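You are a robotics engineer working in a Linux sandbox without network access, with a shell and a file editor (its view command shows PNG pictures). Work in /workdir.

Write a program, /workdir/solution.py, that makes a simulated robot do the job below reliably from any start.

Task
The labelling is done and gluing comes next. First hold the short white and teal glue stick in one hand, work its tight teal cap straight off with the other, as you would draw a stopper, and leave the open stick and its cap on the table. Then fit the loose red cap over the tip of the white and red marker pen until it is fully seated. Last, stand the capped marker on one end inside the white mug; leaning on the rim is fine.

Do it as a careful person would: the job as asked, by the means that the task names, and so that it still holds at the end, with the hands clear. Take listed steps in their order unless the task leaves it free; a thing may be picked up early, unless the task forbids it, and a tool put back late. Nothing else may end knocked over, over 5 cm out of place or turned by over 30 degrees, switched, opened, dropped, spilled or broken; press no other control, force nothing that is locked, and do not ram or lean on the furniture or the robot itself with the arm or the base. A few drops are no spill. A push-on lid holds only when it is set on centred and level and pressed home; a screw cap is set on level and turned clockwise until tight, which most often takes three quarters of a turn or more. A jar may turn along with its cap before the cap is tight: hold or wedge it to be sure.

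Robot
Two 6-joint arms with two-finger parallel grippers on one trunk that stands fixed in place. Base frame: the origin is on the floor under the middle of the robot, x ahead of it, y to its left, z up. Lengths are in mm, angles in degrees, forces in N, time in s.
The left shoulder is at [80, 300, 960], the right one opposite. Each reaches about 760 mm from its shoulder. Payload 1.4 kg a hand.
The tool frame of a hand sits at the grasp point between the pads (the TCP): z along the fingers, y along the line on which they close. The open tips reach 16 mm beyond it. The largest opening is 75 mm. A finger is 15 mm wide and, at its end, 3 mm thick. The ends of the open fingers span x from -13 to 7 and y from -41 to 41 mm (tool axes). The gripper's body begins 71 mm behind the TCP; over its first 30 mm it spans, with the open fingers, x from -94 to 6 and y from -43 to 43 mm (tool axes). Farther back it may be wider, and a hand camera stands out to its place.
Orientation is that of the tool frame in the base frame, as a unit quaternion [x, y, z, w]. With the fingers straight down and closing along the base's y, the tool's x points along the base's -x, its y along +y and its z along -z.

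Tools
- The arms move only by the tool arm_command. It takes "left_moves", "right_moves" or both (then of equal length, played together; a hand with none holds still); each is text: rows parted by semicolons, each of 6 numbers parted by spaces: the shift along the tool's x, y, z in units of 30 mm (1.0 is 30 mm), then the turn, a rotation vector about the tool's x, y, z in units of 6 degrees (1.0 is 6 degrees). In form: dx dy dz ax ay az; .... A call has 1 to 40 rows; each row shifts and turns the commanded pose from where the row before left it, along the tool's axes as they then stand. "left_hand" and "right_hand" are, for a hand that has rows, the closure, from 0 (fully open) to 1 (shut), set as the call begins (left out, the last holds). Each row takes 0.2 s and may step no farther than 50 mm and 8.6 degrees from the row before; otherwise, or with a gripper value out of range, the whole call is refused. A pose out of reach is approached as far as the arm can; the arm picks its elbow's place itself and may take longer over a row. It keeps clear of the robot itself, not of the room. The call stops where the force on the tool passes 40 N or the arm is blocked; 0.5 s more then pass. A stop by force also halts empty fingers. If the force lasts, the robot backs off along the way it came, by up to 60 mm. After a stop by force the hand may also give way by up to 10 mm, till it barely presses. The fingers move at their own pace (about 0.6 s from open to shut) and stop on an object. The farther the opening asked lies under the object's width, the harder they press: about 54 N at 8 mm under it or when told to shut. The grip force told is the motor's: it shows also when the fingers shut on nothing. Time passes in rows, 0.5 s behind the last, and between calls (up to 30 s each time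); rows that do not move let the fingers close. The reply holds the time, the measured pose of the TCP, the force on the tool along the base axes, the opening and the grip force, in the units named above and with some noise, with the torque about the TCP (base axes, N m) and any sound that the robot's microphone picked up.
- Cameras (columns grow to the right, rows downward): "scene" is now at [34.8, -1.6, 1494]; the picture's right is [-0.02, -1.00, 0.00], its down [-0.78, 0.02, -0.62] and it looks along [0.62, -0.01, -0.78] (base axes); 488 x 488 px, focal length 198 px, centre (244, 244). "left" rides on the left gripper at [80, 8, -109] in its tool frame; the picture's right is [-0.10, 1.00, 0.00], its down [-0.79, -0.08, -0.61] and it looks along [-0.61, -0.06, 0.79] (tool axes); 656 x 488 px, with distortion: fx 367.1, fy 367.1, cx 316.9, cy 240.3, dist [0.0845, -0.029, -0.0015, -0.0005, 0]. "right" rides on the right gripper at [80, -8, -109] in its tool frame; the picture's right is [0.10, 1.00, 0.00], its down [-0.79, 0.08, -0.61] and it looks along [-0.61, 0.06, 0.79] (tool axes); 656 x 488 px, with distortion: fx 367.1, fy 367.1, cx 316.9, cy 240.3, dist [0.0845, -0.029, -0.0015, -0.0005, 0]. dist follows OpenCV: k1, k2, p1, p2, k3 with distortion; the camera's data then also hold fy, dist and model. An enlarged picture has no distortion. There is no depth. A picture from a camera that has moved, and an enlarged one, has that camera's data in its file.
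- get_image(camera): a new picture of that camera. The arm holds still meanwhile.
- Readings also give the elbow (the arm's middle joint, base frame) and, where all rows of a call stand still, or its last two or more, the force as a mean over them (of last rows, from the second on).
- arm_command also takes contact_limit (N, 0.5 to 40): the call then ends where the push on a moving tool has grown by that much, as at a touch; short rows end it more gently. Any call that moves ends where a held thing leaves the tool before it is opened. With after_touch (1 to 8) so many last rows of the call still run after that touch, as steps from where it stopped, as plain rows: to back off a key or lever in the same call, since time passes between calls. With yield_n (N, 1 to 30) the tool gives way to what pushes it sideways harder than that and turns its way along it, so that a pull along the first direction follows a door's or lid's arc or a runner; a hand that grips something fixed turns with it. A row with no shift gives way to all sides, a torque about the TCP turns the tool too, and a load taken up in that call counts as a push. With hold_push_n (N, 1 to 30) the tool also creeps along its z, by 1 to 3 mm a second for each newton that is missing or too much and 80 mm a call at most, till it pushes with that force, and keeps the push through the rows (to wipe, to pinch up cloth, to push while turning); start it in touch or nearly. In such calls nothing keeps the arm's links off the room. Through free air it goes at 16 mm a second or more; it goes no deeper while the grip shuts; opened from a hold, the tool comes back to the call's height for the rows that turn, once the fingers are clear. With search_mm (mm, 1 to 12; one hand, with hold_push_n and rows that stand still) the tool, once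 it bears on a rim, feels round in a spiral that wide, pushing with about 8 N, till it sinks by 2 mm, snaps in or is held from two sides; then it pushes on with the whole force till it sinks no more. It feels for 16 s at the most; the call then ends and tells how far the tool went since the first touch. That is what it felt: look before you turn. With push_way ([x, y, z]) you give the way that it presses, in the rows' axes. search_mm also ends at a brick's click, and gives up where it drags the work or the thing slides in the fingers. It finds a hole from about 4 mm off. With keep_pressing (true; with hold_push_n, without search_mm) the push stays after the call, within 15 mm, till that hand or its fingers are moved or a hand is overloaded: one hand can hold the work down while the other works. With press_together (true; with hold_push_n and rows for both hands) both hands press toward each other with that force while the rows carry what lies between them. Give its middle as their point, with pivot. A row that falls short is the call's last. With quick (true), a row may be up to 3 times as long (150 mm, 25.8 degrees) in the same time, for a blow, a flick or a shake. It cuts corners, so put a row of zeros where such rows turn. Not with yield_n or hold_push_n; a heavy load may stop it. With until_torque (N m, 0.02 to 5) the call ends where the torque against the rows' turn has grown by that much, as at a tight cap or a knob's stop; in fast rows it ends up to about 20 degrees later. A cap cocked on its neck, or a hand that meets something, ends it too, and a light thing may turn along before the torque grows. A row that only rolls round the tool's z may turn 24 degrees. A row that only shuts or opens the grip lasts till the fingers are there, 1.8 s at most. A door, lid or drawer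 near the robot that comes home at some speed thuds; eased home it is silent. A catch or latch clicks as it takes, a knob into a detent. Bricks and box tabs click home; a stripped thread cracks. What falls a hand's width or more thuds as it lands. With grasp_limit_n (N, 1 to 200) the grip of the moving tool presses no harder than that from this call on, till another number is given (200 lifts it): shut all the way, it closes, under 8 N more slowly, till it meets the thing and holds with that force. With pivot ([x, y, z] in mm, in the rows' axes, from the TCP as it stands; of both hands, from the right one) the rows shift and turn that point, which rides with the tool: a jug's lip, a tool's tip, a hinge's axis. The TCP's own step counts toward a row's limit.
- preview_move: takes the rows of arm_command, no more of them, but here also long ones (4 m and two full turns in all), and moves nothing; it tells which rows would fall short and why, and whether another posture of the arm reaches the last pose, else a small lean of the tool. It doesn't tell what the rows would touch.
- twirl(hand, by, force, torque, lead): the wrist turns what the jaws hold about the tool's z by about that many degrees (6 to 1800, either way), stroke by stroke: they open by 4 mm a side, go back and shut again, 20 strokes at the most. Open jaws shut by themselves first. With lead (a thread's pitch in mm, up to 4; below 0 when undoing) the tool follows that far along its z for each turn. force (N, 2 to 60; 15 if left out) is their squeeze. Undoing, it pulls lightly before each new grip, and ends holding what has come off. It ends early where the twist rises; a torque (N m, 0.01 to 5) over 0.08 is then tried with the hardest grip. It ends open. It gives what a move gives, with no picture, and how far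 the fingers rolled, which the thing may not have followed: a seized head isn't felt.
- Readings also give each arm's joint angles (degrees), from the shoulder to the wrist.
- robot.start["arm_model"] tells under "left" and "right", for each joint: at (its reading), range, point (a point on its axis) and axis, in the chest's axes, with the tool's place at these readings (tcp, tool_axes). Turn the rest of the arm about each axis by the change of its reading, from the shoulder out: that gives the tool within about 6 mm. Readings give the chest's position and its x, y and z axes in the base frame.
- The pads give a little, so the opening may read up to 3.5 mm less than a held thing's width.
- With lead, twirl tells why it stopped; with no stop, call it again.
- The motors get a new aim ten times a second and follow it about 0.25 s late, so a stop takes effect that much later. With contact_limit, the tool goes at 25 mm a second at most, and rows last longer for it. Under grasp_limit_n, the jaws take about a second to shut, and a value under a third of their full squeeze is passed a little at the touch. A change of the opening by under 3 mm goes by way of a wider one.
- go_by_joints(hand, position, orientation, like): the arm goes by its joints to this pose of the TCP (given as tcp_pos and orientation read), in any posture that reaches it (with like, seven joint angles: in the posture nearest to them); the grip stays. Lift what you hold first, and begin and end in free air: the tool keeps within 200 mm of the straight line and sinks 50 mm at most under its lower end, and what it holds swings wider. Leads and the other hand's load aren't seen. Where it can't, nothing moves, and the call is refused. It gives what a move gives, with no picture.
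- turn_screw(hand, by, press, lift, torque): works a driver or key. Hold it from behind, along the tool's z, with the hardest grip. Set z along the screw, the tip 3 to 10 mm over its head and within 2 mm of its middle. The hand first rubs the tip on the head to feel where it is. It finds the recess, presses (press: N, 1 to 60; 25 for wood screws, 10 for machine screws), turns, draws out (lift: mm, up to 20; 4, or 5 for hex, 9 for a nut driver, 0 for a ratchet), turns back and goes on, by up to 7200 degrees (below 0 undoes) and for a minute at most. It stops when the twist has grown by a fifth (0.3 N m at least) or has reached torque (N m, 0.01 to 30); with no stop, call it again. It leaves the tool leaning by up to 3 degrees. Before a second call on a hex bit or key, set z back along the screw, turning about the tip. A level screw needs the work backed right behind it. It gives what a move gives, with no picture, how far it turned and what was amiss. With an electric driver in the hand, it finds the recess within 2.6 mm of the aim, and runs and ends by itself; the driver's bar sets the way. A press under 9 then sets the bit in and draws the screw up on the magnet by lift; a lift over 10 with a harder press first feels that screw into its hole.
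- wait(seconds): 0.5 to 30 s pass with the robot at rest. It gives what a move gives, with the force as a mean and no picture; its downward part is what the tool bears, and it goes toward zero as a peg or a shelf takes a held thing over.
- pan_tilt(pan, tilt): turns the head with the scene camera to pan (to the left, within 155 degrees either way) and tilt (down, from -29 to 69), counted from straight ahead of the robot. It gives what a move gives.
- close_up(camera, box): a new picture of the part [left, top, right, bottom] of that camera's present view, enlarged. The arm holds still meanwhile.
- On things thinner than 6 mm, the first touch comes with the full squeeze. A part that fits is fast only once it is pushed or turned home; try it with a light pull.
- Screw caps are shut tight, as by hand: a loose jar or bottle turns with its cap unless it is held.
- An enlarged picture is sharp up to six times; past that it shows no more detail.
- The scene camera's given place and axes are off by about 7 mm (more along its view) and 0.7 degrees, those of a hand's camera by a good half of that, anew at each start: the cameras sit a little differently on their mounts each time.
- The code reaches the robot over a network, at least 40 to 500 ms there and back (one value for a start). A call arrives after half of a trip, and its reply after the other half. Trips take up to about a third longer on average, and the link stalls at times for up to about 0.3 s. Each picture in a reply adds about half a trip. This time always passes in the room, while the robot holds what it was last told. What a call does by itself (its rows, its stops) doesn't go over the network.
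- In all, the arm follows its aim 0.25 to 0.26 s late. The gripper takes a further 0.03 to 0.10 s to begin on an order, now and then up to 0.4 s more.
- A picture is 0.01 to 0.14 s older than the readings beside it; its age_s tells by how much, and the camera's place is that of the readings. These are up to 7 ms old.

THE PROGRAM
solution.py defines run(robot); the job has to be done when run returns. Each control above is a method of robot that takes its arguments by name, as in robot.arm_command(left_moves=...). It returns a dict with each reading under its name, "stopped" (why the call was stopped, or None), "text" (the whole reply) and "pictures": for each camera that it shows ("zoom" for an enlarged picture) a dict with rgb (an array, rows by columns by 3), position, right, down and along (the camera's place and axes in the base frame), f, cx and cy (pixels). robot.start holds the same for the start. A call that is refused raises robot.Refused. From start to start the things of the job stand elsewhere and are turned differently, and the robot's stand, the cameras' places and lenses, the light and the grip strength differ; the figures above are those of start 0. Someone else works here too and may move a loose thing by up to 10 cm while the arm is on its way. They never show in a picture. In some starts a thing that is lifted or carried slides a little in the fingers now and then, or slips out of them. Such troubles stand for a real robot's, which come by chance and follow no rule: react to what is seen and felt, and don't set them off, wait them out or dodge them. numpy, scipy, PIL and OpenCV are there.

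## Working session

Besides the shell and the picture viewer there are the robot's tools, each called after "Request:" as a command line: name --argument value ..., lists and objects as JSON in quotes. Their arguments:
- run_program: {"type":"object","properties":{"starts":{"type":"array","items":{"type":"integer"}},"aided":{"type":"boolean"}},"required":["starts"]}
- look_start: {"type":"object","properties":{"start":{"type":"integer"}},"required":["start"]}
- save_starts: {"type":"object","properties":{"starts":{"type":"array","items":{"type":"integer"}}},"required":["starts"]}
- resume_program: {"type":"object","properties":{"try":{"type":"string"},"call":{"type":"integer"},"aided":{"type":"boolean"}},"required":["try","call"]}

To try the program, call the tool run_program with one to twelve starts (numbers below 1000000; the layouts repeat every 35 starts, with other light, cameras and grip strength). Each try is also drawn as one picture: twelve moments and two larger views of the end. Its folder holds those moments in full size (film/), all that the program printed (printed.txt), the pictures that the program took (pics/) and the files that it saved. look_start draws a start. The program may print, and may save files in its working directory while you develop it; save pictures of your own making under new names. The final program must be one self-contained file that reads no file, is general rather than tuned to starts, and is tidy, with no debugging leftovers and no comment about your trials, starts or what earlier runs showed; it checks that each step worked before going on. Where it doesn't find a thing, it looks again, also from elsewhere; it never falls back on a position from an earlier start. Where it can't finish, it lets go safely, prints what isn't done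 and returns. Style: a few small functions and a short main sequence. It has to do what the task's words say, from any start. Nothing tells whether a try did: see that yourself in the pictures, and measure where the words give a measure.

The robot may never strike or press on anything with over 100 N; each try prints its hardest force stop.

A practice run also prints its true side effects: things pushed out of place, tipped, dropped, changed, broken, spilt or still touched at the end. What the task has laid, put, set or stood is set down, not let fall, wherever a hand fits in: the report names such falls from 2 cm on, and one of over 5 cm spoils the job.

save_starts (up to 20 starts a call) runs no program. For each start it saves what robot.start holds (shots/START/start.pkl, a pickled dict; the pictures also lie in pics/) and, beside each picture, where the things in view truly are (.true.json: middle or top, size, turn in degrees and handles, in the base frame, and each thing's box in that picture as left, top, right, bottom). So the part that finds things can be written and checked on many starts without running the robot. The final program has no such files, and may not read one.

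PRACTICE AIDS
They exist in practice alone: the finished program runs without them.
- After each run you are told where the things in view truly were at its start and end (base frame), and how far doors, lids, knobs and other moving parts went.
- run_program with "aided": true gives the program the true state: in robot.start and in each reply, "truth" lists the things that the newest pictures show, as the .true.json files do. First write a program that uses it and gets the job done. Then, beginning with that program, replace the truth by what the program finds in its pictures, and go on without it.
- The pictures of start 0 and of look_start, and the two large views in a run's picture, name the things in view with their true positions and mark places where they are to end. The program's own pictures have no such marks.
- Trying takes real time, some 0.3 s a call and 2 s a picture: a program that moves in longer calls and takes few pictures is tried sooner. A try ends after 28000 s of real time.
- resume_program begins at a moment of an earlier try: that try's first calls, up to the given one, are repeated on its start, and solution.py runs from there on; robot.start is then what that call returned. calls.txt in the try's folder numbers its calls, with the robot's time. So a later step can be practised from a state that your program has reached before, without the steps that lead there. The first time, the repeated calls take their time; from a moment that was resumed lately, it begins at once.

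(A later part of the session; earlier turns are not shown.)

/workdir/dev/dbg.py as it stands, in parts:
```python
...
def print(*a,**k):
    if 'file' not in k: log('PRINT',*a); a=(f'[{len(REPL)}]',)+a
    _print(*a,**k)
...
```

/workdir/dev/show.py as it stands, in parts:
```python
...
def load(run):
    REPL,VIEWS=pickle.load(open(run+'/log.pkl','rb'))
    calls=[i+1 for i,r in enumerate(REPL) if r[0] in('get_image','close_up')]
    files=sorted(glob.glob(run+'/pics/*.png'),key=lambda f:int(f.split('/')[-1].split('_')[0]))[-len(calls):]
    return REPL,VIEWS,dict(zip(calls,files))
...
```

Request:
run_program --starts '[171,172,173,174,175,176,177,178,179,180,181,182]'

```text
start 171: the program ran to its end; ended at 321 s after 245 calls; force stops 0; side effects: none; picture: runs/048_start171/film.png
truly, at the start (base frame, mm): glue stick middle [430.0, 9.0, 760.0], turned 0.0 degrees; marker pen middle [431.0, 153.0, 758.0], turned 0.0 degrees; mug middle [776.0, 184.0, 797.0], turned 6.0 degrees; left robot wheel middle [571.0, -444.0, 779.0], turned to -0.0 degrees (shut 0.0, open 360.0); wheeled robot middle [590.0, -497.0, 814.0], turned -140.0 degrees; robot power switch middle [606.0, -507.0, 846.0], slid to 7.0 (shut 0.0, open 7.0); glue stick cap middle [430.0, -24.0, 760.0], turned 0.0 degrees; obstacle block middle [610.0, -52.0, 795.0], turned 0.0 degrees; marker pen cap middle [510.0, 140.0, 771.0], turned -90.0 degrees
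truly, at the end (base frame, mm): glue stick middle [342.0, 78.0, 761.0], turned -1.0 degrees; marker pen middle [740.0, 182.0, 826.0], turned -92.0 degrees; mug middle [775.0, 182.0, 797.0], turned 4.0 degrees; left robot wheel middle [571.0, -444.0, 779.0], turned to -0.0 degrees (shut 0.0, open 360.0); wheeled robot middle [590.0, -497.0, 814.0], turned -140.0 degrees; rechargeable cell middle [579.0, 460.0, 760.0], turned -90.0 degrees; rechargeable cell middle [613.0, 460.0, 760.0], turned 90.0 degrees; cell tray middle [630.0, 460.0, 755.0], turned -90.0 degrees; rechargeable cell middle [681.0, 460.0, 760.0], turned 90.0 degrees; glue stick cap middle [425.0, -58.0, 760.0], turned 1.0 degrees; scale middle [655.0, 665.0, 759.0], turned -90.0 degrees; obstacle block middle [610.0, -52.0, 795.0], turned 0.0 degrees; marker pen cap middle [762.0, 180.0, 779.0], turned -179.0 degrees; cell tester middle [818.0, 445.0, 764.0], turned -84.0 degrees; trackpad middle [844.0, -496.0, 762.0], slid to -0.0 (shut 0.0, open 1.0)
truly, parts that move: left robot wheel turns from 0 (shut) to 360 (open) degrees: -0 at the start, -0 to -0 on the way, -0 at the end; robot power switch slides from 0 (shut) to 7 (open) mm: 7 at the start, 7 to 7 on the way, 7 at the end; cell tester bay spring contact slides from 0 (shut) to 4 (open) mm: -0 at the start, -0 to -0 on the way, -0 at the end; test button slides from 0 (shut) to 2 (open) mm: -0 at the start, -0 to -0 on the way, -0 at the end; scale tare button slides from 0 (shut) to 2 (open) mm: -0 at the start, -0 to -0 on the way, -0 at the end; servo arm turns from -95 (shut) to 95 (open) degrees: 0 at the start, 0 to 0 on the way, 0 at the end; servo tester switch slides from 0 (shut) to 9 (open) mm: 0 at the start, 0 to 0 on the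 way, 0 at the end; trackpad slides from 0 (shut) to 1 (open) mm: -0 at the start, -0 to -0 on the way, -0 at the end
Done.

start 172: the program ran to its end; ended at 322 s after 253 calls; force stops 0; side effects: none; picture: runs/048_start172/film.png
truly, at the start (base frame, mm): glue stick middle [380.0, -41.0, 760.0], turned 0.0 degrees; marker pen middle [381.0, 103.0, 758.0], turned 0.0 degrees; mug middle [614.0, 92.0, 797.0], turned -89.0 degrees; rechargeable cell middle [529.0, 410.0, 760.0], turned -90.0 degrees; marker pen cap middle [460.0, 90.0, 771.0], turned -90.0 degrees; left robot wheel middle [521.0, -494.0, 779.0], turned to -0.0 degrees (shut 0.0, open 360.0); cell tray middle [580.0, 410.0, 755.0], turned -90.0 degrees; glue stick cap middle [380.0, -74.0, 760.0], turned 0.0 degrees; obstacle block middle [560.0, -102.0, 795.0], turned 0.0 degrees; wheeled robot middle [540.0, -547.0, 814.0], turned -140.0 degrees; wire offcut middle [621.0, 500.0, 751.0], turned -70.0 degrees; blue usb stick middle [699.0, -86.0, 754.0], turned -174.0 degrees; scale middle [605.0, 615.0, 759.0], turned -90.0 degrees; cell tester middle [768.0, 395.0, 764.0], turned -84.0 degrees; red usb stick middle [759.0, -81.0, 754.0], turned -174.0 degrees
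truly, at the end (base frame, mm): glue stick middle [320.0, 79.0, 761.0], turned -2.0 degrees; marker pen middle [632.0, 107.0, 830.0], turned -102.0 degrees; mug middle [614.0, 92.0, 797.0], turned -89.0 degrees; rechargeable cell middle [529.0, 410.0, 760.0], turned -90.0 degrees; left robot wheel middle [521.0, -494.0, 779.0], turned to -0.0 degrees (shut 0.0, open 360.0); rechargeable cell middle [563.0, 410.0, 760.0], turned 90.0 degrees; wheeled robot middle [540.0, -547.0, 814.0], turned -140.0 degrees; cell tray middle [580.0, 410.0, 755.0], turned -90.0 degrees; rechargeable cell middle [597.0, 410.0, 760.0], turned -90.0 degrees; rechargeable cell middle [631.0, 410.0, 760.0], turned 90.0 degrees; scale middle [605.0, 615.0, 759.0], turned -90.0 degrees; obstacle block middle [560.0, -102.0, 795.0], turned 0.0 degrees; cell tester middle [768.0, 395.0, 764.0], turned -84.0 degrees; marker pen cap middle [632.0, 107.0, 778.0], turned 162.0 degrees; glue stick cap middle [420.0, -54.0, 760.0], turned 2.0 degrees; trackpad middle [794.0, -546.0, 762.0], slid to -0.0 (shut 0.0, open 1.0)
truly, parts that move: left robot wheel turns from 0 (shut) to 360 (open) degrees: -0 at the start, -0 to -0 on the way, -0 at the end; test button slides from 0 (shut) to 2 (open) mm: -0 at the start, -0 to -0 on the way, -0 at the end; cell tester bay spring contact slides from 0 (shut) to 4 (open) mm: -0 at the start, -0 to -0 on the way, -0 at the end; scale tare button slides from 0 (shut) to 2 (open) mm: -0 at the start, -0 to -0 on the way, -0 at the end; trackpad slides from 0 (shut) to 1 (open) mm: -0 at the start, -0 to -0 on the way, -0 at the end; right charger bay spring contact slides from 0 (shut) to 4 (open) mm: -0 at the start, -0 to -0 on the way, -0 at the end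; left charger bay spring contact slides from 0 (shut) to 4 (open) mm: -0 at the start, -0 to -0 on the way, -0 at the end
Done.

start 173: the program ran to its end; ended at 371 s after 260 calls; force stops 0; side effects: none; picture: runs/048_start173/film.png
truly, at the start (base frame, mm): glue stick middle [430.0, -41.0, 760.0], turned 0.0 degrees; marker pen middle [431.0, 103.0, 758.0], turned 0.0 degrees; mug middle [704.0, 52.0, 797.0], turned 87.0 degrees; glue stick cap middle [430.0, -74.0, 760.0], turned 0.0 degrees; left robot wheel middle [571.0, -494.0, 779.0], turned to -0.0 degrees (shut 0.0, open 360.0); obstacle block middle [610.0, -102.0, 795.0], turned 0.0 degrees; wheeled robot middle [590.0, -547.0, 814.0], turned -140.0 degrees; marker pen cap middle [510.0, 90.0, 771.0], turned -90.0 degrees; blue usb stick middle [749.0, -86.0, 754.0], turned -174.0 degrees
truly, at the end (base frame, mm): glue stick middle [359.0, 60.0, 761.0], turned -4.0 degrees; marker pen middle [690.0, 38.0, 824.0], turned -87.0 degrees; mug middle [704.0, 52.0, 797.0], turned 86.0 degrees; rechargeable cell middle [579.0, 410.0, 760.0], turned -90.0 degrees; left robot wheel middle [571.0, -494.0, 779.0], turned to -0.0 degrees (shut 0.0, open 360.0); rechargeable cell middle [613.0, 410.0, 760.0], turned 90.0 degrees; wheeled robot middle [590.0, -547.0, 814.0], turned -140.0 degrees; cell tray middle [630.0, 410.0, 755.0], turned -90.0 degrees; rechargeable cell middle [647.0, 410.0, 760.0], turned -90.0 degrees; rechargeable cell middle [681.0, 410.0, 760.0], turned 90.0 degrees; obstacle block middle [610.0, -102.0, 795.0], turned 0.0 degrees; scale middle [655.0, 615.0, 759.0], turned -90.0 degrees; glue stick cap middle [426.0, -65.0, 760.0], turned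 -1.0 degrees; cell tester middle [818.0, 395.0, 764.0], turned -84.0 degrees
truly, parts that move: left robot wheel turns from 0 (shut) to 360 (open) degrees: -0 at the start, -0 to -0 on the way, -0 at the end; test button slides from 0 (shut) to 2 (open) mm: -0 at the start, -0 to -0 on the way, -0 at the end; scale tare button slides from 0 (shut) to 2 (open) mm: -0 at the start, -0 to -0 on the way, -0 at the end; run button slides from 0 (shut) to 0 (open) mm: -0 at the start, -0 to -0 on the way, -0 at the end; right charger bay spring contact slides from 0 (shut) to 4 (open) mm: -0 at the start, -0 to -0 on the way, -0 at the end; left charger bay spring contact slides from 0 (shut) to 4 (open) mm: -0 at the start, -0 to -0 on the way, -0 at the end
Done.

start 174: the program ran to its end; ended at 338 s after 250 calls; force stops 0; side effects: none; picture: runs/048_start174/film.png
truly, at the start (base frame, mm): glue stick middle [430.0, -91.0, 760.0], turned 0.0 degrees; marker pen middle [431.0, 53.0, 758.0], turned 0.0 degrees; mug middle [747.0, 60.0, 797.0], turned 84.0 degrees; glue stick cap middle [430.0, -124.0, 760.0], turned 0.0 degrees; rechargeable cell middle [579.0, 360.0, 760.0], turned -90.0 degrees; rechargeable cell middle [613.0, 360.0, 760.0], turned 90.0 degrees; obstacle block middle [610.0, -152.0, 795.0], turned 0.0 degrees; cell tray middle [630.0, 360.0, 755.0], turned -90.0 degrees; rechargeable cell middle [647.0, 360.0, 760.0], turned -90.0 degrees; scale tare button middle [569.0, 510.0, 769.0], slid to -0.0 (shut 0.0, open 2.0); marker pen cap middle [510.0, 40.0, 771.0], turned -90.0 degrees; rechargeable cell middle [681.0, 360.0, 760.0], turned 90.0 degrees; left robot wheel middle [571.0, -544.0, 779.0],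 turned to -0.0 degrees (shut 0.0, open 360.0); wheeled robot middle [590.0, -597.0, 814.0], turned -140.0 degrees; scale middle [655.0, 565.0, 759.0], turned -90.0 degrees; blue usb stick middle [749.0, -136.0, 754.0], turned -174.0 degrees
truly, at the end (base frame, mm): glue stick middle [364.0, 65.0, 760.0], turned 1.0 degrees; marker pen middle [741.0, 47.0, 823.0], turned -162.0 degrees; mug middle [752.0, 59.0, 797.0], turned 88.0 degrees; rechargeable cell middle [579.0, 360.0, 760.0], turned -90.0 degrees; rechargeable cell middle [613.0, 360.0, 760.0], turned 90.0 degrees; left robot wheel middle [571.0, -544.0, 779.0], turned to -0.0 degrees (shut 0.0, open 360.0); cell tray middle [630.0, 360.0, 755.0], turned -90.0 degrees; rechargeable cell middle [647.0, 360.0, 760.0], turned -90.0 degrees; wheeled robot middle [590.0, -597.0, 814.0], turned -140.0 degrees; rechargeable cell middle [681.0, 360.0, 760.0], turned 90.0 degrees; obstacle block middle [610.0, -152.0, 795.0], turned 0.0 degrees; scale middle [655.0, 565.0, 759.0], turned -90.0 degrees; glue stick cap middle [448.0, -84.0, 760.0], turned -2.0 degrees; cell tester middle [818.0, 345.0, 764.0], turned -84.0 degrees; blue usb stick middle [749.0, -136.0, 754.0], turned -174.0 degrees; cross screwdriver middle [865.0, 475.0, 765.0], turned -10.0 degrees
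truly, parts that move: scale tare button slides from 0 (shut) to 2 (open) mm: -0 at the start, -0 to -0 on the way, -0 at the end; left robot wheel turns from 0 (shut) to 360 (open) degrees: -0 at the start, -0 to -0 on the way, -0 at the end; test button slides from 0 (shut) to 2 (open) mm: -0 at the start, -0 to -0 on the way, -0 at the end; cell tester bay spring contact slides from 0 (shut) to 4 (open) mm: -0 at the start, -0 to -0 on the way, -0 at the end; right charger bay spring contact slides from 0 (shut) to 4 (open) mm: -0 at the start, -0 to -0 on the way, -0 at the end; left charger bay spring contact slides from 0 (shut) to 4 (open) mm: -0 at the start, -0 to -0 on the way, -0 at the end
Done.

start 175: the program ran to its end; ended at 352 s after 272 calls; force stops 0; side effects: none; picture: runs/048_start175/film.png
truly, at the start (base frame, mm): glue stick middle [430.0, -141.0, 760.0], turned 0.0 degrees; marker pen middle [431.0, 3.0, 758.0], turned 0.0 degrees; mug middle [667.0, -6.0, 797.0], turned -126.0 degrees; rechargeable cell middle [579.0, 310.0, 760.0], turned -90.0 degrees; rechargeable cell middle [613.0, 310.0, 760.0], turned 90.0 degrees; left robot wheel middle [570.0, -594.0, 779.0], turned to -0.0 degrees (shut 0.0, open 360.0); cell tray middle [630.0, 310.0, 755.0], turned -90.0 degrees; glue stick cap middle [430.0, -174.0, 760.0], turned 0.0 degrees; rechargeable cell middle [647.0, 310.0, 760.0], turned -90.0 degrees; wheeled robot middle [590.0, -647.0, 814.0], turned -140.0 degrees
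truly, at the end (base frame, mm): glue stick middle [391.0, 61.0, 761.0], turned -177.0 degrees; marker pen middle [665.0, 13.0, 823.0], turned -132.0 degrees; mug middle [667.0, -5.0, 797.0], turned -124.0 degrees; rechargeable cell middle [579.0, 310.0, 760.0], turned -90.0 degrees; rechargeable cell middle [613.0, 310.0, 760.0], turned 90.0 degrees; cell tray middle [630.0, 310.0, 755.0], turned -90.0 degrees; glue stick cap middle [444.0, -162.0, 761.0], turned 1.0 degrees; rechargeable cell middle [647.0, 310.0, 760.0], turned -90.0 degrees; obstacle block middle [610.0, -202.0, 795.0], turned 0.0 degrees; left robot wheel middle [570.0, -594.0, 779.0], turned to -0.0 degrees (shut 0.0, open 360.0); scale middle [655.0, 515.0, 759.0], turned -90.0 degrees; rechargeable cell middle [681.0, 310.0, 760.0], turned 90.0 degrees; wheeled robot middle [590.0, -647.0, 814.0], turned -140.0 degrees; blue usb stick middle [748.0, -186.0, 754.0], turned -174.0 degrees; cell tester middle [819.0, 295.0, 764.0], turned -84.0 degrees; cross screwdriver middle [865.0, 425.0, 765.0], turned -10.0 degrees
truly, parts that move: left robot wheel turns from 0 (shut) to 360 (open) degrees: -0 at the start, -0 to -0 on the way, -0 at the end; scale tare button slides from 0 (shut) to 2 (open) mm: -0 at the start, -0 to -0 on the way, -0 at the end; cell tester bay spring contact slides from 0 (shut) to 4 (open) mm: -0 at the start, -0 to -0 on the way, -0 at the end; test button slides from 0 (shut) to 2 (open) mm: -0 at the start, -0 to -0 on the way, -0 at the end
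Trouble: the marker is not where it was
Done.

start 176: the program ran to its end; ended at 368 s after 256 calls; force stops 0; side effects: none; picture: runs/048_start176/film.png
truly, at the start (base frame, mm): glue stick middle [380.0, -141.0, 760.0], turned 0.0 degrees; marker pen middle [381.0, 3.0, 758.0], turned 0.0 degrees; mug middle [669.0, 55.0, 797.0], turned 133.0 degrees; glue stick cap middle [380.0, -174.0, 760.0], turned 0.0 degrees; rechargeable cell middle [529.0, 310.0, 760.0], turned -90.0 degrees; rechargeable cell middle [563.0, 310.0, 760.0], turned 90.0 degrees; obstacle block middle [560.0, -202.0, 795.0], turned 0.0 degrees; cell tray middle [580.0, 310.0, 755.0], turned -90.0 degrees; scale tare button middle [519.0, 460.0, 769.0], slid to -0.0 (shut 0.0, open 2.0); rechargeable cell middle [597.0, 310.0, 760.0], turned -90.0 degrees; rechargeable cell middle [631.0, 310.0, 760.0], turned 90.0 degrees; wire offcut middle [621.0, 400.0, 751.0], turned -70.0 degrees; marker pen cap middle [460.0, -10.0, 771.0], turned -90.0 degrees; scale middle [605.0, 515.0, 759.0], turned -90.0 degrees; wire offcut middle [681.0, 406.0, 751.0], turned -20.0 degrees; blue usb stick middle [699.0, -186.0, 754.0], turned -174.0 degrees
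truly, at the end (base frame, mm): glue stick middle [323.0, 80.0, 761.0], turned 2.0 degrees; marker pen middle [668.0, 48.0, 824.0], turned -144.0 degrees; mug middle [669.0, 55.0, 797.0], turned 133.0 degrees; rechargeable cell middle [529.0, 310.0, 760.0], turned -90.0 degrees; rechargeable cell middle [563.0, 310.0, 760.0], turned 90.0 degrees; cell tray middle [580.0, 310.0, 755.0], turned -90.0 degrees; rechargeable cell middle [597.0, 310.0, 760.0], turned -90.0 degrees; obstacle block middle [560.0, -202.0, 795.0], turned 0.0 degrees; scale middle [605.0, 515.0, 759.0], turned -90.0 degrees; rechargeable cell middle [631.0, 310.0, 760.0], turned 90.0 degrees; glue stick cap middle [383.0, -136.0, 760.0], turned 2.0 degrees; wheeled robot middle [540.0, -647.0, 814.0], turned -140.0 degrees; blue usb stick middle [699.0, -186.0, 754.0], turned -174.0 degrees; cell tester middle [768.0, 295.0, 764.0], turned -84.0 degrees; cross screwdriver middle [815.0, 425.0, 765.0], turned -10.0 degrees; red usb stick middle [759.0, -181.0, 754.0], turned -174.0 degrees
truly, parts that move: scale tare button slides from 0 (shut) to 2 (open) mm: -0 at the start, -0 to -0 on the way, -0 at the end; left robot wheel turns from 0 (shut) to 360 (open) degrees: -0 at the start, -0 to -0 on the way, -0 at the end; cell tester bay spring contact slides from 0 (shut) to 4 (open) mm: -0 at the start, -0 to -0 on the way, -0 at the end; test button slides from 0 (shut) to 2 (open) mm: -0 at the start, -0 to -0 on the way, -0 at the end; servo arm turns from -95 (shut) to 95 (open) degrees: 0 at the start, 0 to 0 on the way, 0 at the end
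Done.

start 177: the program ran to its end; ended at 322 s after 260 calls; force stops 0; side effects: none; picture: runs/048_start177/film.png
truly, at the start (base frame, mm): glue stick middle [430.0, -41.0, 760.0], turned 0.0 degrees; marker pen middle [431.0, 103.0, 758.0], turned 0.0 degrees; mug middle [705.0, 103.0, 797.0], turned 21.0 degrees; glue stick cap middle [430.0, -74.0, 760.0], turned 0.0 degrees; left robot wheel middle [571.0, -494.0, 779.0], turned to -0.0 degrees (shut 0.0, open 360.0); obstacle block middle [610.0, -102.0, 795.0], turned 0.0 degrees; wheeled robot middle [590.0, -547.0, 814.0], turned -140.0 degrees; marker pen cap middle [510.0, 90.0, 771.0], turned -90.0 degrees; blue usb stick middle [749.0, -86.0, 754.0], turned -174.0 degrees
truly, at the end (base frame, mm): glue stick middle [372.0, 83.0, 760.0], turned -177.0 degrees; marker pen middle [708.0, 98.0, 830.0], turned -81.0 degrees; mug middle [705.0, 103.0, 797.0], turned 21.0 degrees; rechargeable cell middle [579.0, 410.0, 760.0], turned -90.0 degrees; left robot wheel middle [571.0, -494.0, 779.0], turned to -0.0 degrees (shut 0.0, open 360.0); rechargeable cell middle [613.0, 410.0, 760.0], turned 90.0 degrees; wheeled robot middle [590.0, -547.0, 814.0], turned -140.0 degrees; cell tray middle [630.0, 410.0, 755.0], turned -90.0 degrees; rechargeable cell middle [647.0, 410.0, 760.0], turned -90.0 degrees; rechargeable cell middle [681.0, 410.0, 760.0], turned 90.0 degrees; obstacle block middle [610.0, -102.0, 795.0], turned 0.0 degrees; scale middle [655.0, 615.0, 759.0], turned -90.0 degrees; glue stick cap middle [447.0, -62.0, 760.0], turned -1.0 degrees; cell tester middle [818.0, 395.0, 764.0], turned -84.0 degrees; marker pen cap middle [708.0, 98.0, 778.0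], turned 164.0 degrees
truly, parts that move: left robot wheel turns from 0 (shut) to 360 (open) degrees: -0 at the start, -0 to -0 on the way, -0 at the end; scale tare button slides from 0 (shut) to 2 (open) mm: -0 at the start, -0 to -0 on the way, -0 at the end; test button slides from 0 (shut) to 2 (open) mm: -0 at the start, -0 to -0 on the way, -0 at the end; right charger bay spring contact slides from 0 (shut) to 4 (open) mm: -0 at the start, -0 to -0 on the way, -0 at the end; left charger bay spring contact slides from 0 (shut) to 4 (open) mm: -0 at the start, -0 to -0 on the way, -0 at the end
Done.

start 178: the program ran to its end; ended at 333 s after 265 calls; force stops 0; side effects: none; picture: runs/048_start178/film.png
truly, at the start (base frame, mm): glue stick middle [480.0, -91.0, 760.0], turned 0.0 degrees; marker pen middle [481.0, 53.0, 758.0], turned 0.0 degrees; mug middle [741.0, 123.0, 797.0], turned -150.0 degrees; glue stick cap middle [480.0, -124.0, 760.0], turned 0.0 degrees; rechargeable cell middle [629.0, 360.0, 760.0], turned -90.0 degrees; rechargeable cell middle [663.0, 360.0, 760.0], turned 90.0 degrees; obstacle block middle [660.0, -152.0, 795.0], turned 0.0 degrees; cell tray middle [680.0, 360.0, 755.0], turned -90.0 degrees; marker pen cap middle [560.0, 40.0, 771.0], turned -90.0 degrees; rechargeable cell middle [697.0, 360.0, 760.0], turned -90.0 degrees; left robot wheel middle [621.0, -544.0, 779.0], turned to -0.0 degrees (shut 0.0, open 360.0); rechargeable cell middle [731.0, 360.0, 760.0], turned 90.0 degrees; wheeled robot middle [640.0, -597.0, 814.0], turned -140.0 degrees; scale middle [705.0, 565.0, 759.0], turned -90.0 degrees
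truly, at the end (base frame, mm): glue stick middle [398.0, 57.0, 761.0], turned 2.0 degrees; marker pen middle [737.0, 136.0, 827.0], turned -89.0 degrees; mug middle [741.0, 123.0, 797.0], turned -150.0 degrees; rechargeable cell middle [629.0, 360.0, 760.0], turned -90.0 degrees; left robot wheel middle [621.0, -544.0, 779.0], turned to -0.0 degrees (shut 0.0, open 360.0); rechargeable cell middle [663.0, 360.0, 760.0], turned 90.0 degrees; cell tray middle [680.0, 360.0, 755.0], turned -90.0 degrees; wheeled robot middle [640.0, -597.0, 814.0], turned -140.0 degrees; rechargeable cell middle [697.0, 360.0, 760.0], turned -90.0 degrees; glue stick cap middle [482.0, -98.0, 760.0], turned 2.0 degrees; rechargeable cell middle [731.0, 360.0, 760.0], turned 90.0 degrees; obstacle block middle [660.0, -152.0, 795.0], turned 0.0 degrees; scale middle [705.0, 565.0, 759.0], turned -90.0 degrees; marker pen cap middle [756.0, 130.0, 779.0], turned 162.0 degrees; test button middle [851.0, 331.0, 768.0], slid to -0.0 (shut 0.0, open 2.0)
truly, parts that move: left robot wheel turns from 0 (shut) to 360 (open) degrees: -0 at the start, -0 to -0 on the way, -0 at the end; scale tare button slides from 0 (shut) to 2 (open) mm: -0 at the start, -0 to -0 on the way, -0 at the end; test button slides from 0 (shut) to 2 (open) mm: -0 at the start, -0 to -0 on the way, -0 at the end; cell tester bay spring contact slides from 0 (shut) to 4 (open) mm: -0 at the start, -0 to -0 on the way, -0 at the end
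Done.

start 179: the program ran to its end; ended at 448 s after 271 calls; force stops 0; side effects: none; picture: runs/048_start179/film.png
truly, at the start (base frame, mm): glue stick middle [480.0, -141.0, 760.0], turned 0.0 degrees; marker pen middle [481.0, 3.0, 758.0], turned 0.0 degrees; mug middle [720.0, 53.0, 797.0], turned -176.0 degrees; glue stick cap middle [480.0, -174.0, 760.0], turned 0.0 degrees; rechargeable cell middle [629.0, 310.0, 760.0], turned -90.0 degrees; rechargeable cell middle [663.0, 310.0, 760.0], turned 90.0 degrees; obstacle block middle [660.0, -202.0, 795.0], turned 0.0 degrees; cell tray middle [680.0, 310.0, 755.0], turned -90.0 degrees; rechargeable cell middle [697.0, 310.0, 760.0], turned -90.0 degrees; marker pen cap middle [560.0, -10.0, 771.0], turned -90.0 degrees; left robot wheel middle [621.0, -594.0, 779.0], turned to -0.0 degrees (shut 0.0, open 360.0); scale middle [705.0, 515.0, 759.0], turned -90.0 degrees; wheeled robot middle [640.0, -647.0, 814.0], turned -140.0 degrees; blue usb stick middle [799.0, -186.0, 754.0], turned -174.0 degrees
truly, at the end (base frame, mm): glue stick middle [441.0, 61.0, 761.0], turned 1.0 degrees; marker pen middle [730.0, 58.0, 823.0], turned -160.0 degrees; mug middle [723.0, 52.0, 797.0], turned -176.0 degrees; rechargeable cell middle [663.0, 310.0, 760.0], turned 90.0 degrees; cell tray middle [680.0, 310.0, 755.0], turned -90.0 degrees; obstacle block middle [660.0, -202.0, 795.0], turned 0.0 degrees; rechargeable cell middle [697.0, 310.0, 760.0], turned -90.0 degrees; scale middle [705.0, 515.0, 759.0], turned -90.0 degrees; wheeled robot middle [640.0, -647.0, 814.0], turned -140.0 degrees; rechargeable cell middle [731.0, 310.0, 760.0], turned 90.0 degrees; blue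 usb stick middle [799.0, -186.0, 754.0], turned -174.0 degrees
truly, parts that move: left robot wheel turns from 0 (shut) to 360 (open) degrees: -0 at the start, -0 to -0 on the way, -0 at the end; scale tare button slides from 0 (shut) to 2 (open) mm: -0 at the start, -0 to -0 on the way, -0 at the end; test button slides from 0 (shut) to 2 (open) mm: -0 at the start, -0 to -0 on the way, -0 at the end; cell tester bay spring contact slides from 0 (shut) to 4 (open) mm: -0 at the start, -0 to -0 on the way, -0 at the end; right charger bay spring contact slides from 0 (shut) to 4 (open) mm: -0 at the start, -0 to -0 on the way, -0 at the end
Trouble: the marker is not where it was
Done.

start 180: the program ran to its end; ended at 327 s after 262 calls; force stops 0; side effects: none; picture: runs/048_start180/film.png
truly, at the start (base frame, mm): glue stick middle [430.0, -91.0, 760.0], turned 0.0 degrees; marker pen middle [431.0, 53.0, 758.0], turned 0.0 degrees; mug middle [639.0, 130.0, 797.0], turned -22.0 degrees; glue stick cap middle [430.0, -124.0, 760.0], turned 0.0 degrees; obstacle block middle [610.0, -152.0, 795.0], turned 0.0 degrees; left robot wheel middle [571.0, -544.0, 779.0], turned to -0.0 degrees (shut 0.0, open 360.0); wheeled robot middle [590.0, -597.0, 814.0], turned -140.0 degrees; marker pen cap middle [510.0, 40.0, 771.0], turned -90.0 degrees; blue usb stick middle [749.0, -136.0, 754.0], turned -174.0 degrees
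truly, at the end (base frame, mm): glue stick middle [361.0, 76.0, 761.0], turned 178.0 degrees; marker pen middle [618.0, 117.0, 828.0], turned -97.0 degrees; mug middle [639.0, 130.0, 797.0], turned -22.0 degrees; rechargeable cell middle [579.0, 360.0, 760.0], turned -90.0 degrees; rechargeable cell middle [613.0, 360.0, 760.0], turned 90.0 degrees; left robot wheel middle [571.0, -544.0, 779.0], turned to -0.0 degrees (shut 0.0, open 360.0); cell tray middle [630.0, 360.0, 755.0], turned -90.0 degrees; rechargeable cell middle [647.0, 360.0, 760.0], turned -90.0 degrees; wheeled robot middle [590.0, -597.0, 814.0], turned -140.0 degrees; rechargeable cell middle [681.0, 360.0, 760.0], turned 90.0 degrees; obstacle block middle [610.0, -152.0, 795.0], turned 0.0 degrees; scale middle [655.0, 565.0, 759.0], turned -90.0 degrees; marker pen cap middle [631.0, 131.0, 779.0], turned 153.0 degrees; glue stick cap middle [420.0, -75.0, 760.0], turned 1.0 degrees; test button middle [801.0, 331.0, 768.0], slid to -0.0 (shut 0.0, open 2.0); cell tester middle [818.0, 345.0, 764.0], turned -84.0 degrees
truly, parts that move: left robot wheel turns from 0 (shut) to 360 (open) degrees: -0 at the start, -0 to -0 on the way, -0 at the end; scale tare button slides from 0 (shut) to 2 (open) mm: -0 at the start, -0 to -0 on the way, -0 at the end; test button slides from 0 (shut) to 2 (open) mm: -0 at the start, -0 to -0 on the way, -0 at the end; cell tester bay spring contact slides from 0 (shut) to 4 (open) mm: -0 at the start, -0 to -0 on the way, -0 at the end; right charger bay spring contact slides from 0 (shut) to 4 (open) mm: -0 at the start, -0 to -0 on the way, -0 at the end; left charger bay spring contact slides from 0 (shut) to 4 (open) mm: -0 at the start, -0 to -0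 on the way, -0 at the end
Done.

start 181: the program ran to its end; ended at 356 s after 259 calls; force stops 0; side effects: none; picture: runs/048_start181/film.png
truly, at the start (base frame, mm): glue stick middle [480.0, -91.0, 760.0], turned 0.0 degrees; marker pen middle [481.0, 53.0, 758.0], turned 0.0 degrees; mug middle [782.0, 126.0, 797.0], turned 77.0 degrees; glue stick cap middle [480.0, -124.0, 760.0], turned 0.0 degrees; rechargeable cell middle [629.0, 360.0, 760.0], turned -90.0 degrees; rechargeable cell middle [663.0, 360.0, 760.0], turned 90.0 degrees; obstacle block middle [660.0, -152.0, 795.0], turned 0.0 degrees; cell tray middle [680.0, 360.0, 755.0], turned -90.0 degrees; scale tare button middle [619.0, 510.0, 769.0], slid to -0.0 (shut 0.0, open 2.0); marker pen cap middle [560.0, 40.0, 771.0], turned -90.0 degrees; rechargeable cell middle [697.0, 360.0, 760.0], turned -90.0 degrees; left robot wheel middle [621.0, -544.0, 779.0], turned to -0.0 degrees (shut 0.0, open 360.0); rechargeable cell middle [731.0, 360.0, 760.0], turned 90.0 degrees; wheeled robot middle [640.0, -597.0, 814.0], turned -140.0 degrees; scale middle [705.0, 565.0, 759.0], turned -90.0 degrees
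truly, at the end (base frame, mm): glue stick middle [399.0, 63.0, 761.0], turned 1.0 degrees; marker pen middle [765.0, 117.0, 824.0], turned -91.0 degrees; mug middle [781.0, 128.0, 797.0], turned 80.0 degrees; rechargeable cell middle [629.0, 360.0, 760.0], turned -90.0 degrees; rechargeable cell middle [663.0, 360.0, 760.0], turned 90.0 degrees; left robot wheel middle [621.0, -544.0, 779.0], turned to -0.0 degrees (shut 0.0, open 360.0); cell tray middle [680.0, 360.0, 755.0], turned -90.0 degrees; rechargeable cell middle [697.0, 360.0, 760.0], turned -90.0 degrees; wheeled robot middle [640.0, -597.0, 814.0], turned -140.0 degrees; rechargeable cell middle [731.0, 360.0, 760.0], turned 90.0 degrees; glue stick cap middle [505.0, -98.0, 760.0], turned 0.0 degrees; obstacle block middle [660.0, -152.0, 795.0], turned 0.0 degrees; scale middle [705.0, 565.0, 759.0], turned -90.0 degrees
truly, parts that move: scale tare button slides from 0 (shut) to 2 (open) mm: -0 at the start, -0 to -0 on the way, -0 at the end; left robot wheel turns from 0 (shut) to 360 (open) degrees: -0 at the start, -0 to -0 on the way, -0 at the end; test button slides from 0 (shut) to 2 (open) mm: -0 at the start, -0 to -0 on the way, -0 at the end; cell tester bay spring contact slides from 0 (shut) to 4 (open) mm: -0 at the start, -0 to -0 on the way, -0 at the end; right charger bay spring contact slides from 0 (shut) to 4 (open) mm: -0 at the start, -0 to -0 on the way, -0 at the end
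Done.

start 182: the program ran to its end; ended at 410 s after 327 calls; force stops 0; side effects: none; picture: runs/048_start182/film.png
truly, at the start (base frame, mm): glue stick middle [530.0, -91.0, 760.0], turned 0.0 degrees; marker pen middle [531.0, 53.0, 758.0], turned 0.0 degrees; mug middle [748.0, -15.0, 797.0], turned -103.0 degrees; glue stick cap middle [530.0, -124.0, 760.0], turned 0.0 degrees; rechargeable cell middle [679.0, 360.0, 760.0], turned -90.0 degrees; marker pen cap middle [610.0, 40.0, 771.0], turned -90.0 degrees; obstacle block middle [710.0, -152.0, 795.0], turned 0.0 degrees; cell tray middle [730.0, 360.0, 755.0], turned -90.0 degrees; left robot wheel middle [671.0, -544.0, 779.0], turned to -0.0 degrees (shut 0.0, open 360.0); wheeled robot middle [690.0, -597.0, 814.0], turned -140.0 degrees
truly, at the end (base frame, mm): glue stick middle [447.0, 37.0, 761.0], turned 0.0 degrees; marker pen middle [735.0, 10.0, 826.0], turned -104.0 degrees; mug middle [746.0, -16.0, 797.0], turned -105.0 degrees; rechargeable cell middle [679.0, 360.0, 760.0], turned -90.0 degrees; left robot wheel middle [671.0, -544.0, 779.0], turned to -0.0 degrees (shut 0.0, open 360.0); rechargeable cell middle [713.0, 360.0, 760.0], turned 90.0 degrees; glue stick cap middle [528.0, -110.0, 760.0], turned -5.0 degrees; cell tray middle [730.0, 360.0, 755.0], turned -90.0 degrees; wheeled robot middle [690.0, -597.0, 814.0], turned -140.0 degrees; rechargeable cell middle [747.0, 360.0, 760.0], turned -90.0 degrees; robot power switch middle [706.0, -607.0, 846.0], slid to 7.0 (shut 0.0, open 7.0); obstacle block middle [710.0, -152.0, 795.0], turned 0.0 degrees; scale middle [755.0, 565.0, 759.0], turned -90.0 degrees
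truly, parts that move: left robot wheel turns from 0 (shut) to 360 (open) degrees: -0 at the start, -0 to -0 on the way, -0 at the end; scale tare button slides from 0 (shut) to 2 (open) mm: -0 at the start, -0 to -0 on the way, -0 at the end; test button slides from 0 (shut) to 2 (open) mm: -0 at the start, -0 to -0 on the way, -0 at the end; robot power switch slides from 0 (shut) to 7 (open) mm: 7 at the start, 7 to 7 on the way, 7 at the end
Trouble: the right hand does not get at the red cap
Done.
```

```bash
cd /workdir && cat > dev/ends.py <<'E'
import sys, glob, json, os
import numpy as np
from PIL import Image, ImageDraw
runs=sorted(glob.glob('runs/%s_start*'%sys.argv[1]))
A=Image.new('RGB',(4*400,3*330)); B=Image.new('RGB',(4*400,3*330))
for i,r in enumerate(runs):
    z=sorted(glob.glob(r+'/pics/*_zoom.png'))
    im=Image.open(z[-2]).convert('RGB').crop((44,70,444,400)); ImageDraw.Draw(im).text((4,4),r[-8:],fill='yellow')
    A.paste(im,(i%4*400,i//4*330))
    im=Image.open(z[-4]).convert('RGB'); im=im.crop((44,0,444,330)); ImageDraw.Draw(im).text((4,4),r[-8:],fill='yellow')
    B.paste(im,(i%4*400,i//4*330))
A.save('v/endsA.png'); B.save('v/endsB.png')
E
python dev/ends.py 048; for r in runs/048_start*; do echo $r $(grep -ciE "thud|crack" $r/calls.txt) $(grep -c "pop" $r/calls.txt) $(grep -c "snap" $r/calls.txt); done; head -5 runs/048_start171/calls.txt | cut -c1-200
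```

```text
runs/048_start171 0 0 0
runs/048_start172 0 0 0
runs/048_start173 0 0 0
runs/048_start174 0 0 0
runs/048_start175 0 0 0
runs/048_start176 0 0 0
runs/048_start177 0 0 0
runs/048_start178 0 0 0
runs/048_start179 0 0 0
runs/048_start180 0 0 0
runs/048_start181 0 0 0
runs/048_start182 0 0 0
1 1.1 s wait
2 2.2 s wait
3 3.5 s pan_tilt
4 3.6 s get_image
5 4.7 s arm_command
```

View /workdir/v/endsA.png

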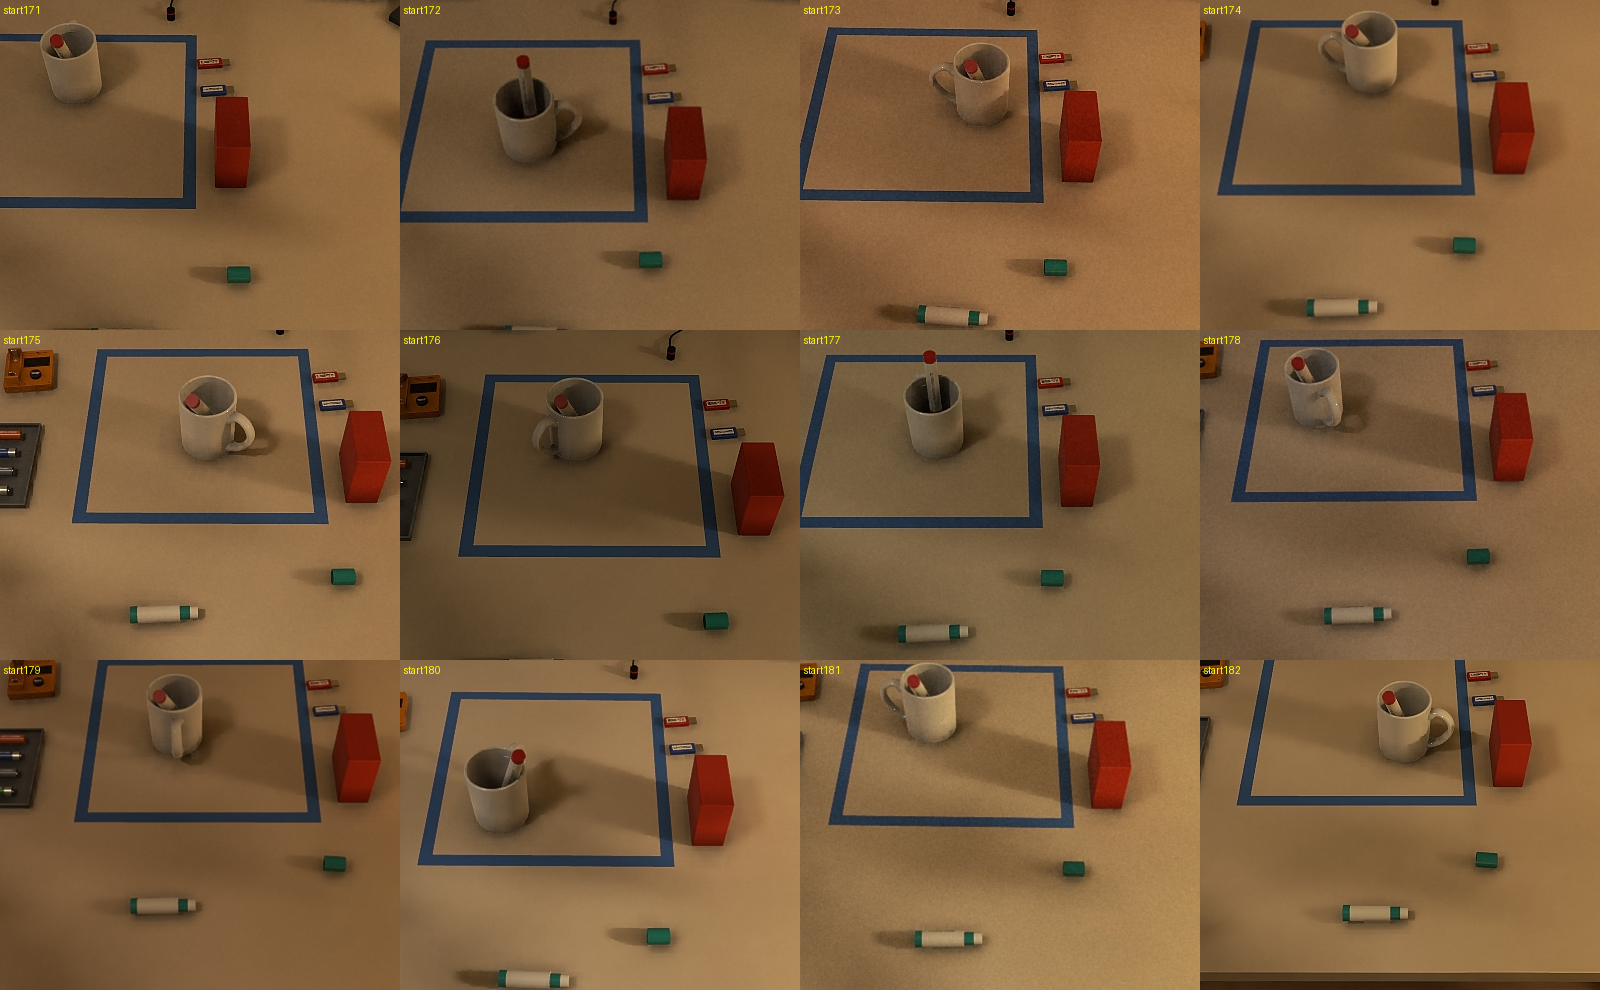

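View /workdir/v/endsB.png

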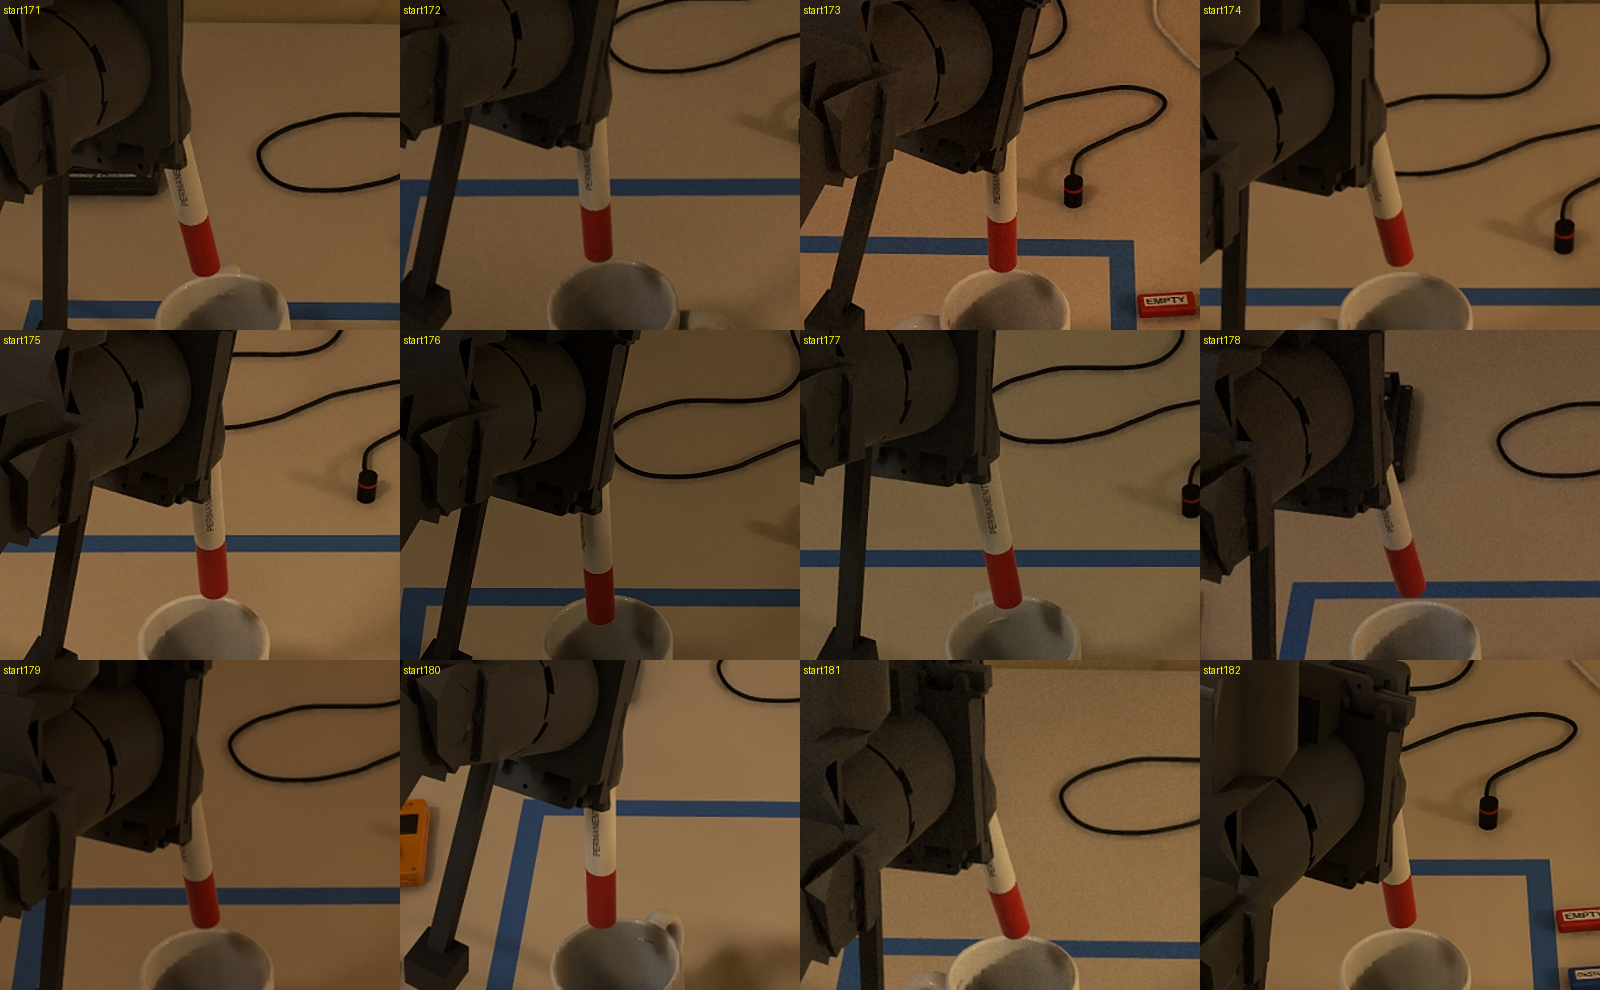

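```bash
cd /workdir && cat > dev/ov.py <<'E'
import sys, glob, json
from PIL import Image, ImageDraw
rows=[]
for s in (175,179,182):
    r='runs/048_start%d'%s
    z=sorted(glob.glob(r+'/pics/*_zoom.png'))
    ref=json.load(open(z[-2][:-3]+'json'))
    key=[k for k in ref if k in('f','fx')][0]
    o=[p for p in z if abs(json.load(open(p[:-3]+'json'))[key]-ref[key])<1]
    print(s,[p[-12:-9] for p in o]); rows.append(o[3:7])
A=Image.new('RGB',(1600,990))
for j,o in enumerate(rows):
    for i,p in enumerate(o):
        im=Image.open(p).convert('RGB').crop((44,90,444,420)); ImageDraw.Draw(im).text((4,4),p[9:],fill='yellow'); A.paste(im,(i*400,j*330))
A.save('v/m.png')
E
python dev/ov.py; cmp solution.py runs/048_start182/solution.py && echo same
```

```text
175 ['016', '088', '116', '139', '169', '187', '270', '309']
179 ['016', '092', '119', '143', '168', '188', '278', '312']
182 ['016', '084', '112', '134', '172', '204', '324', '367']
same
```

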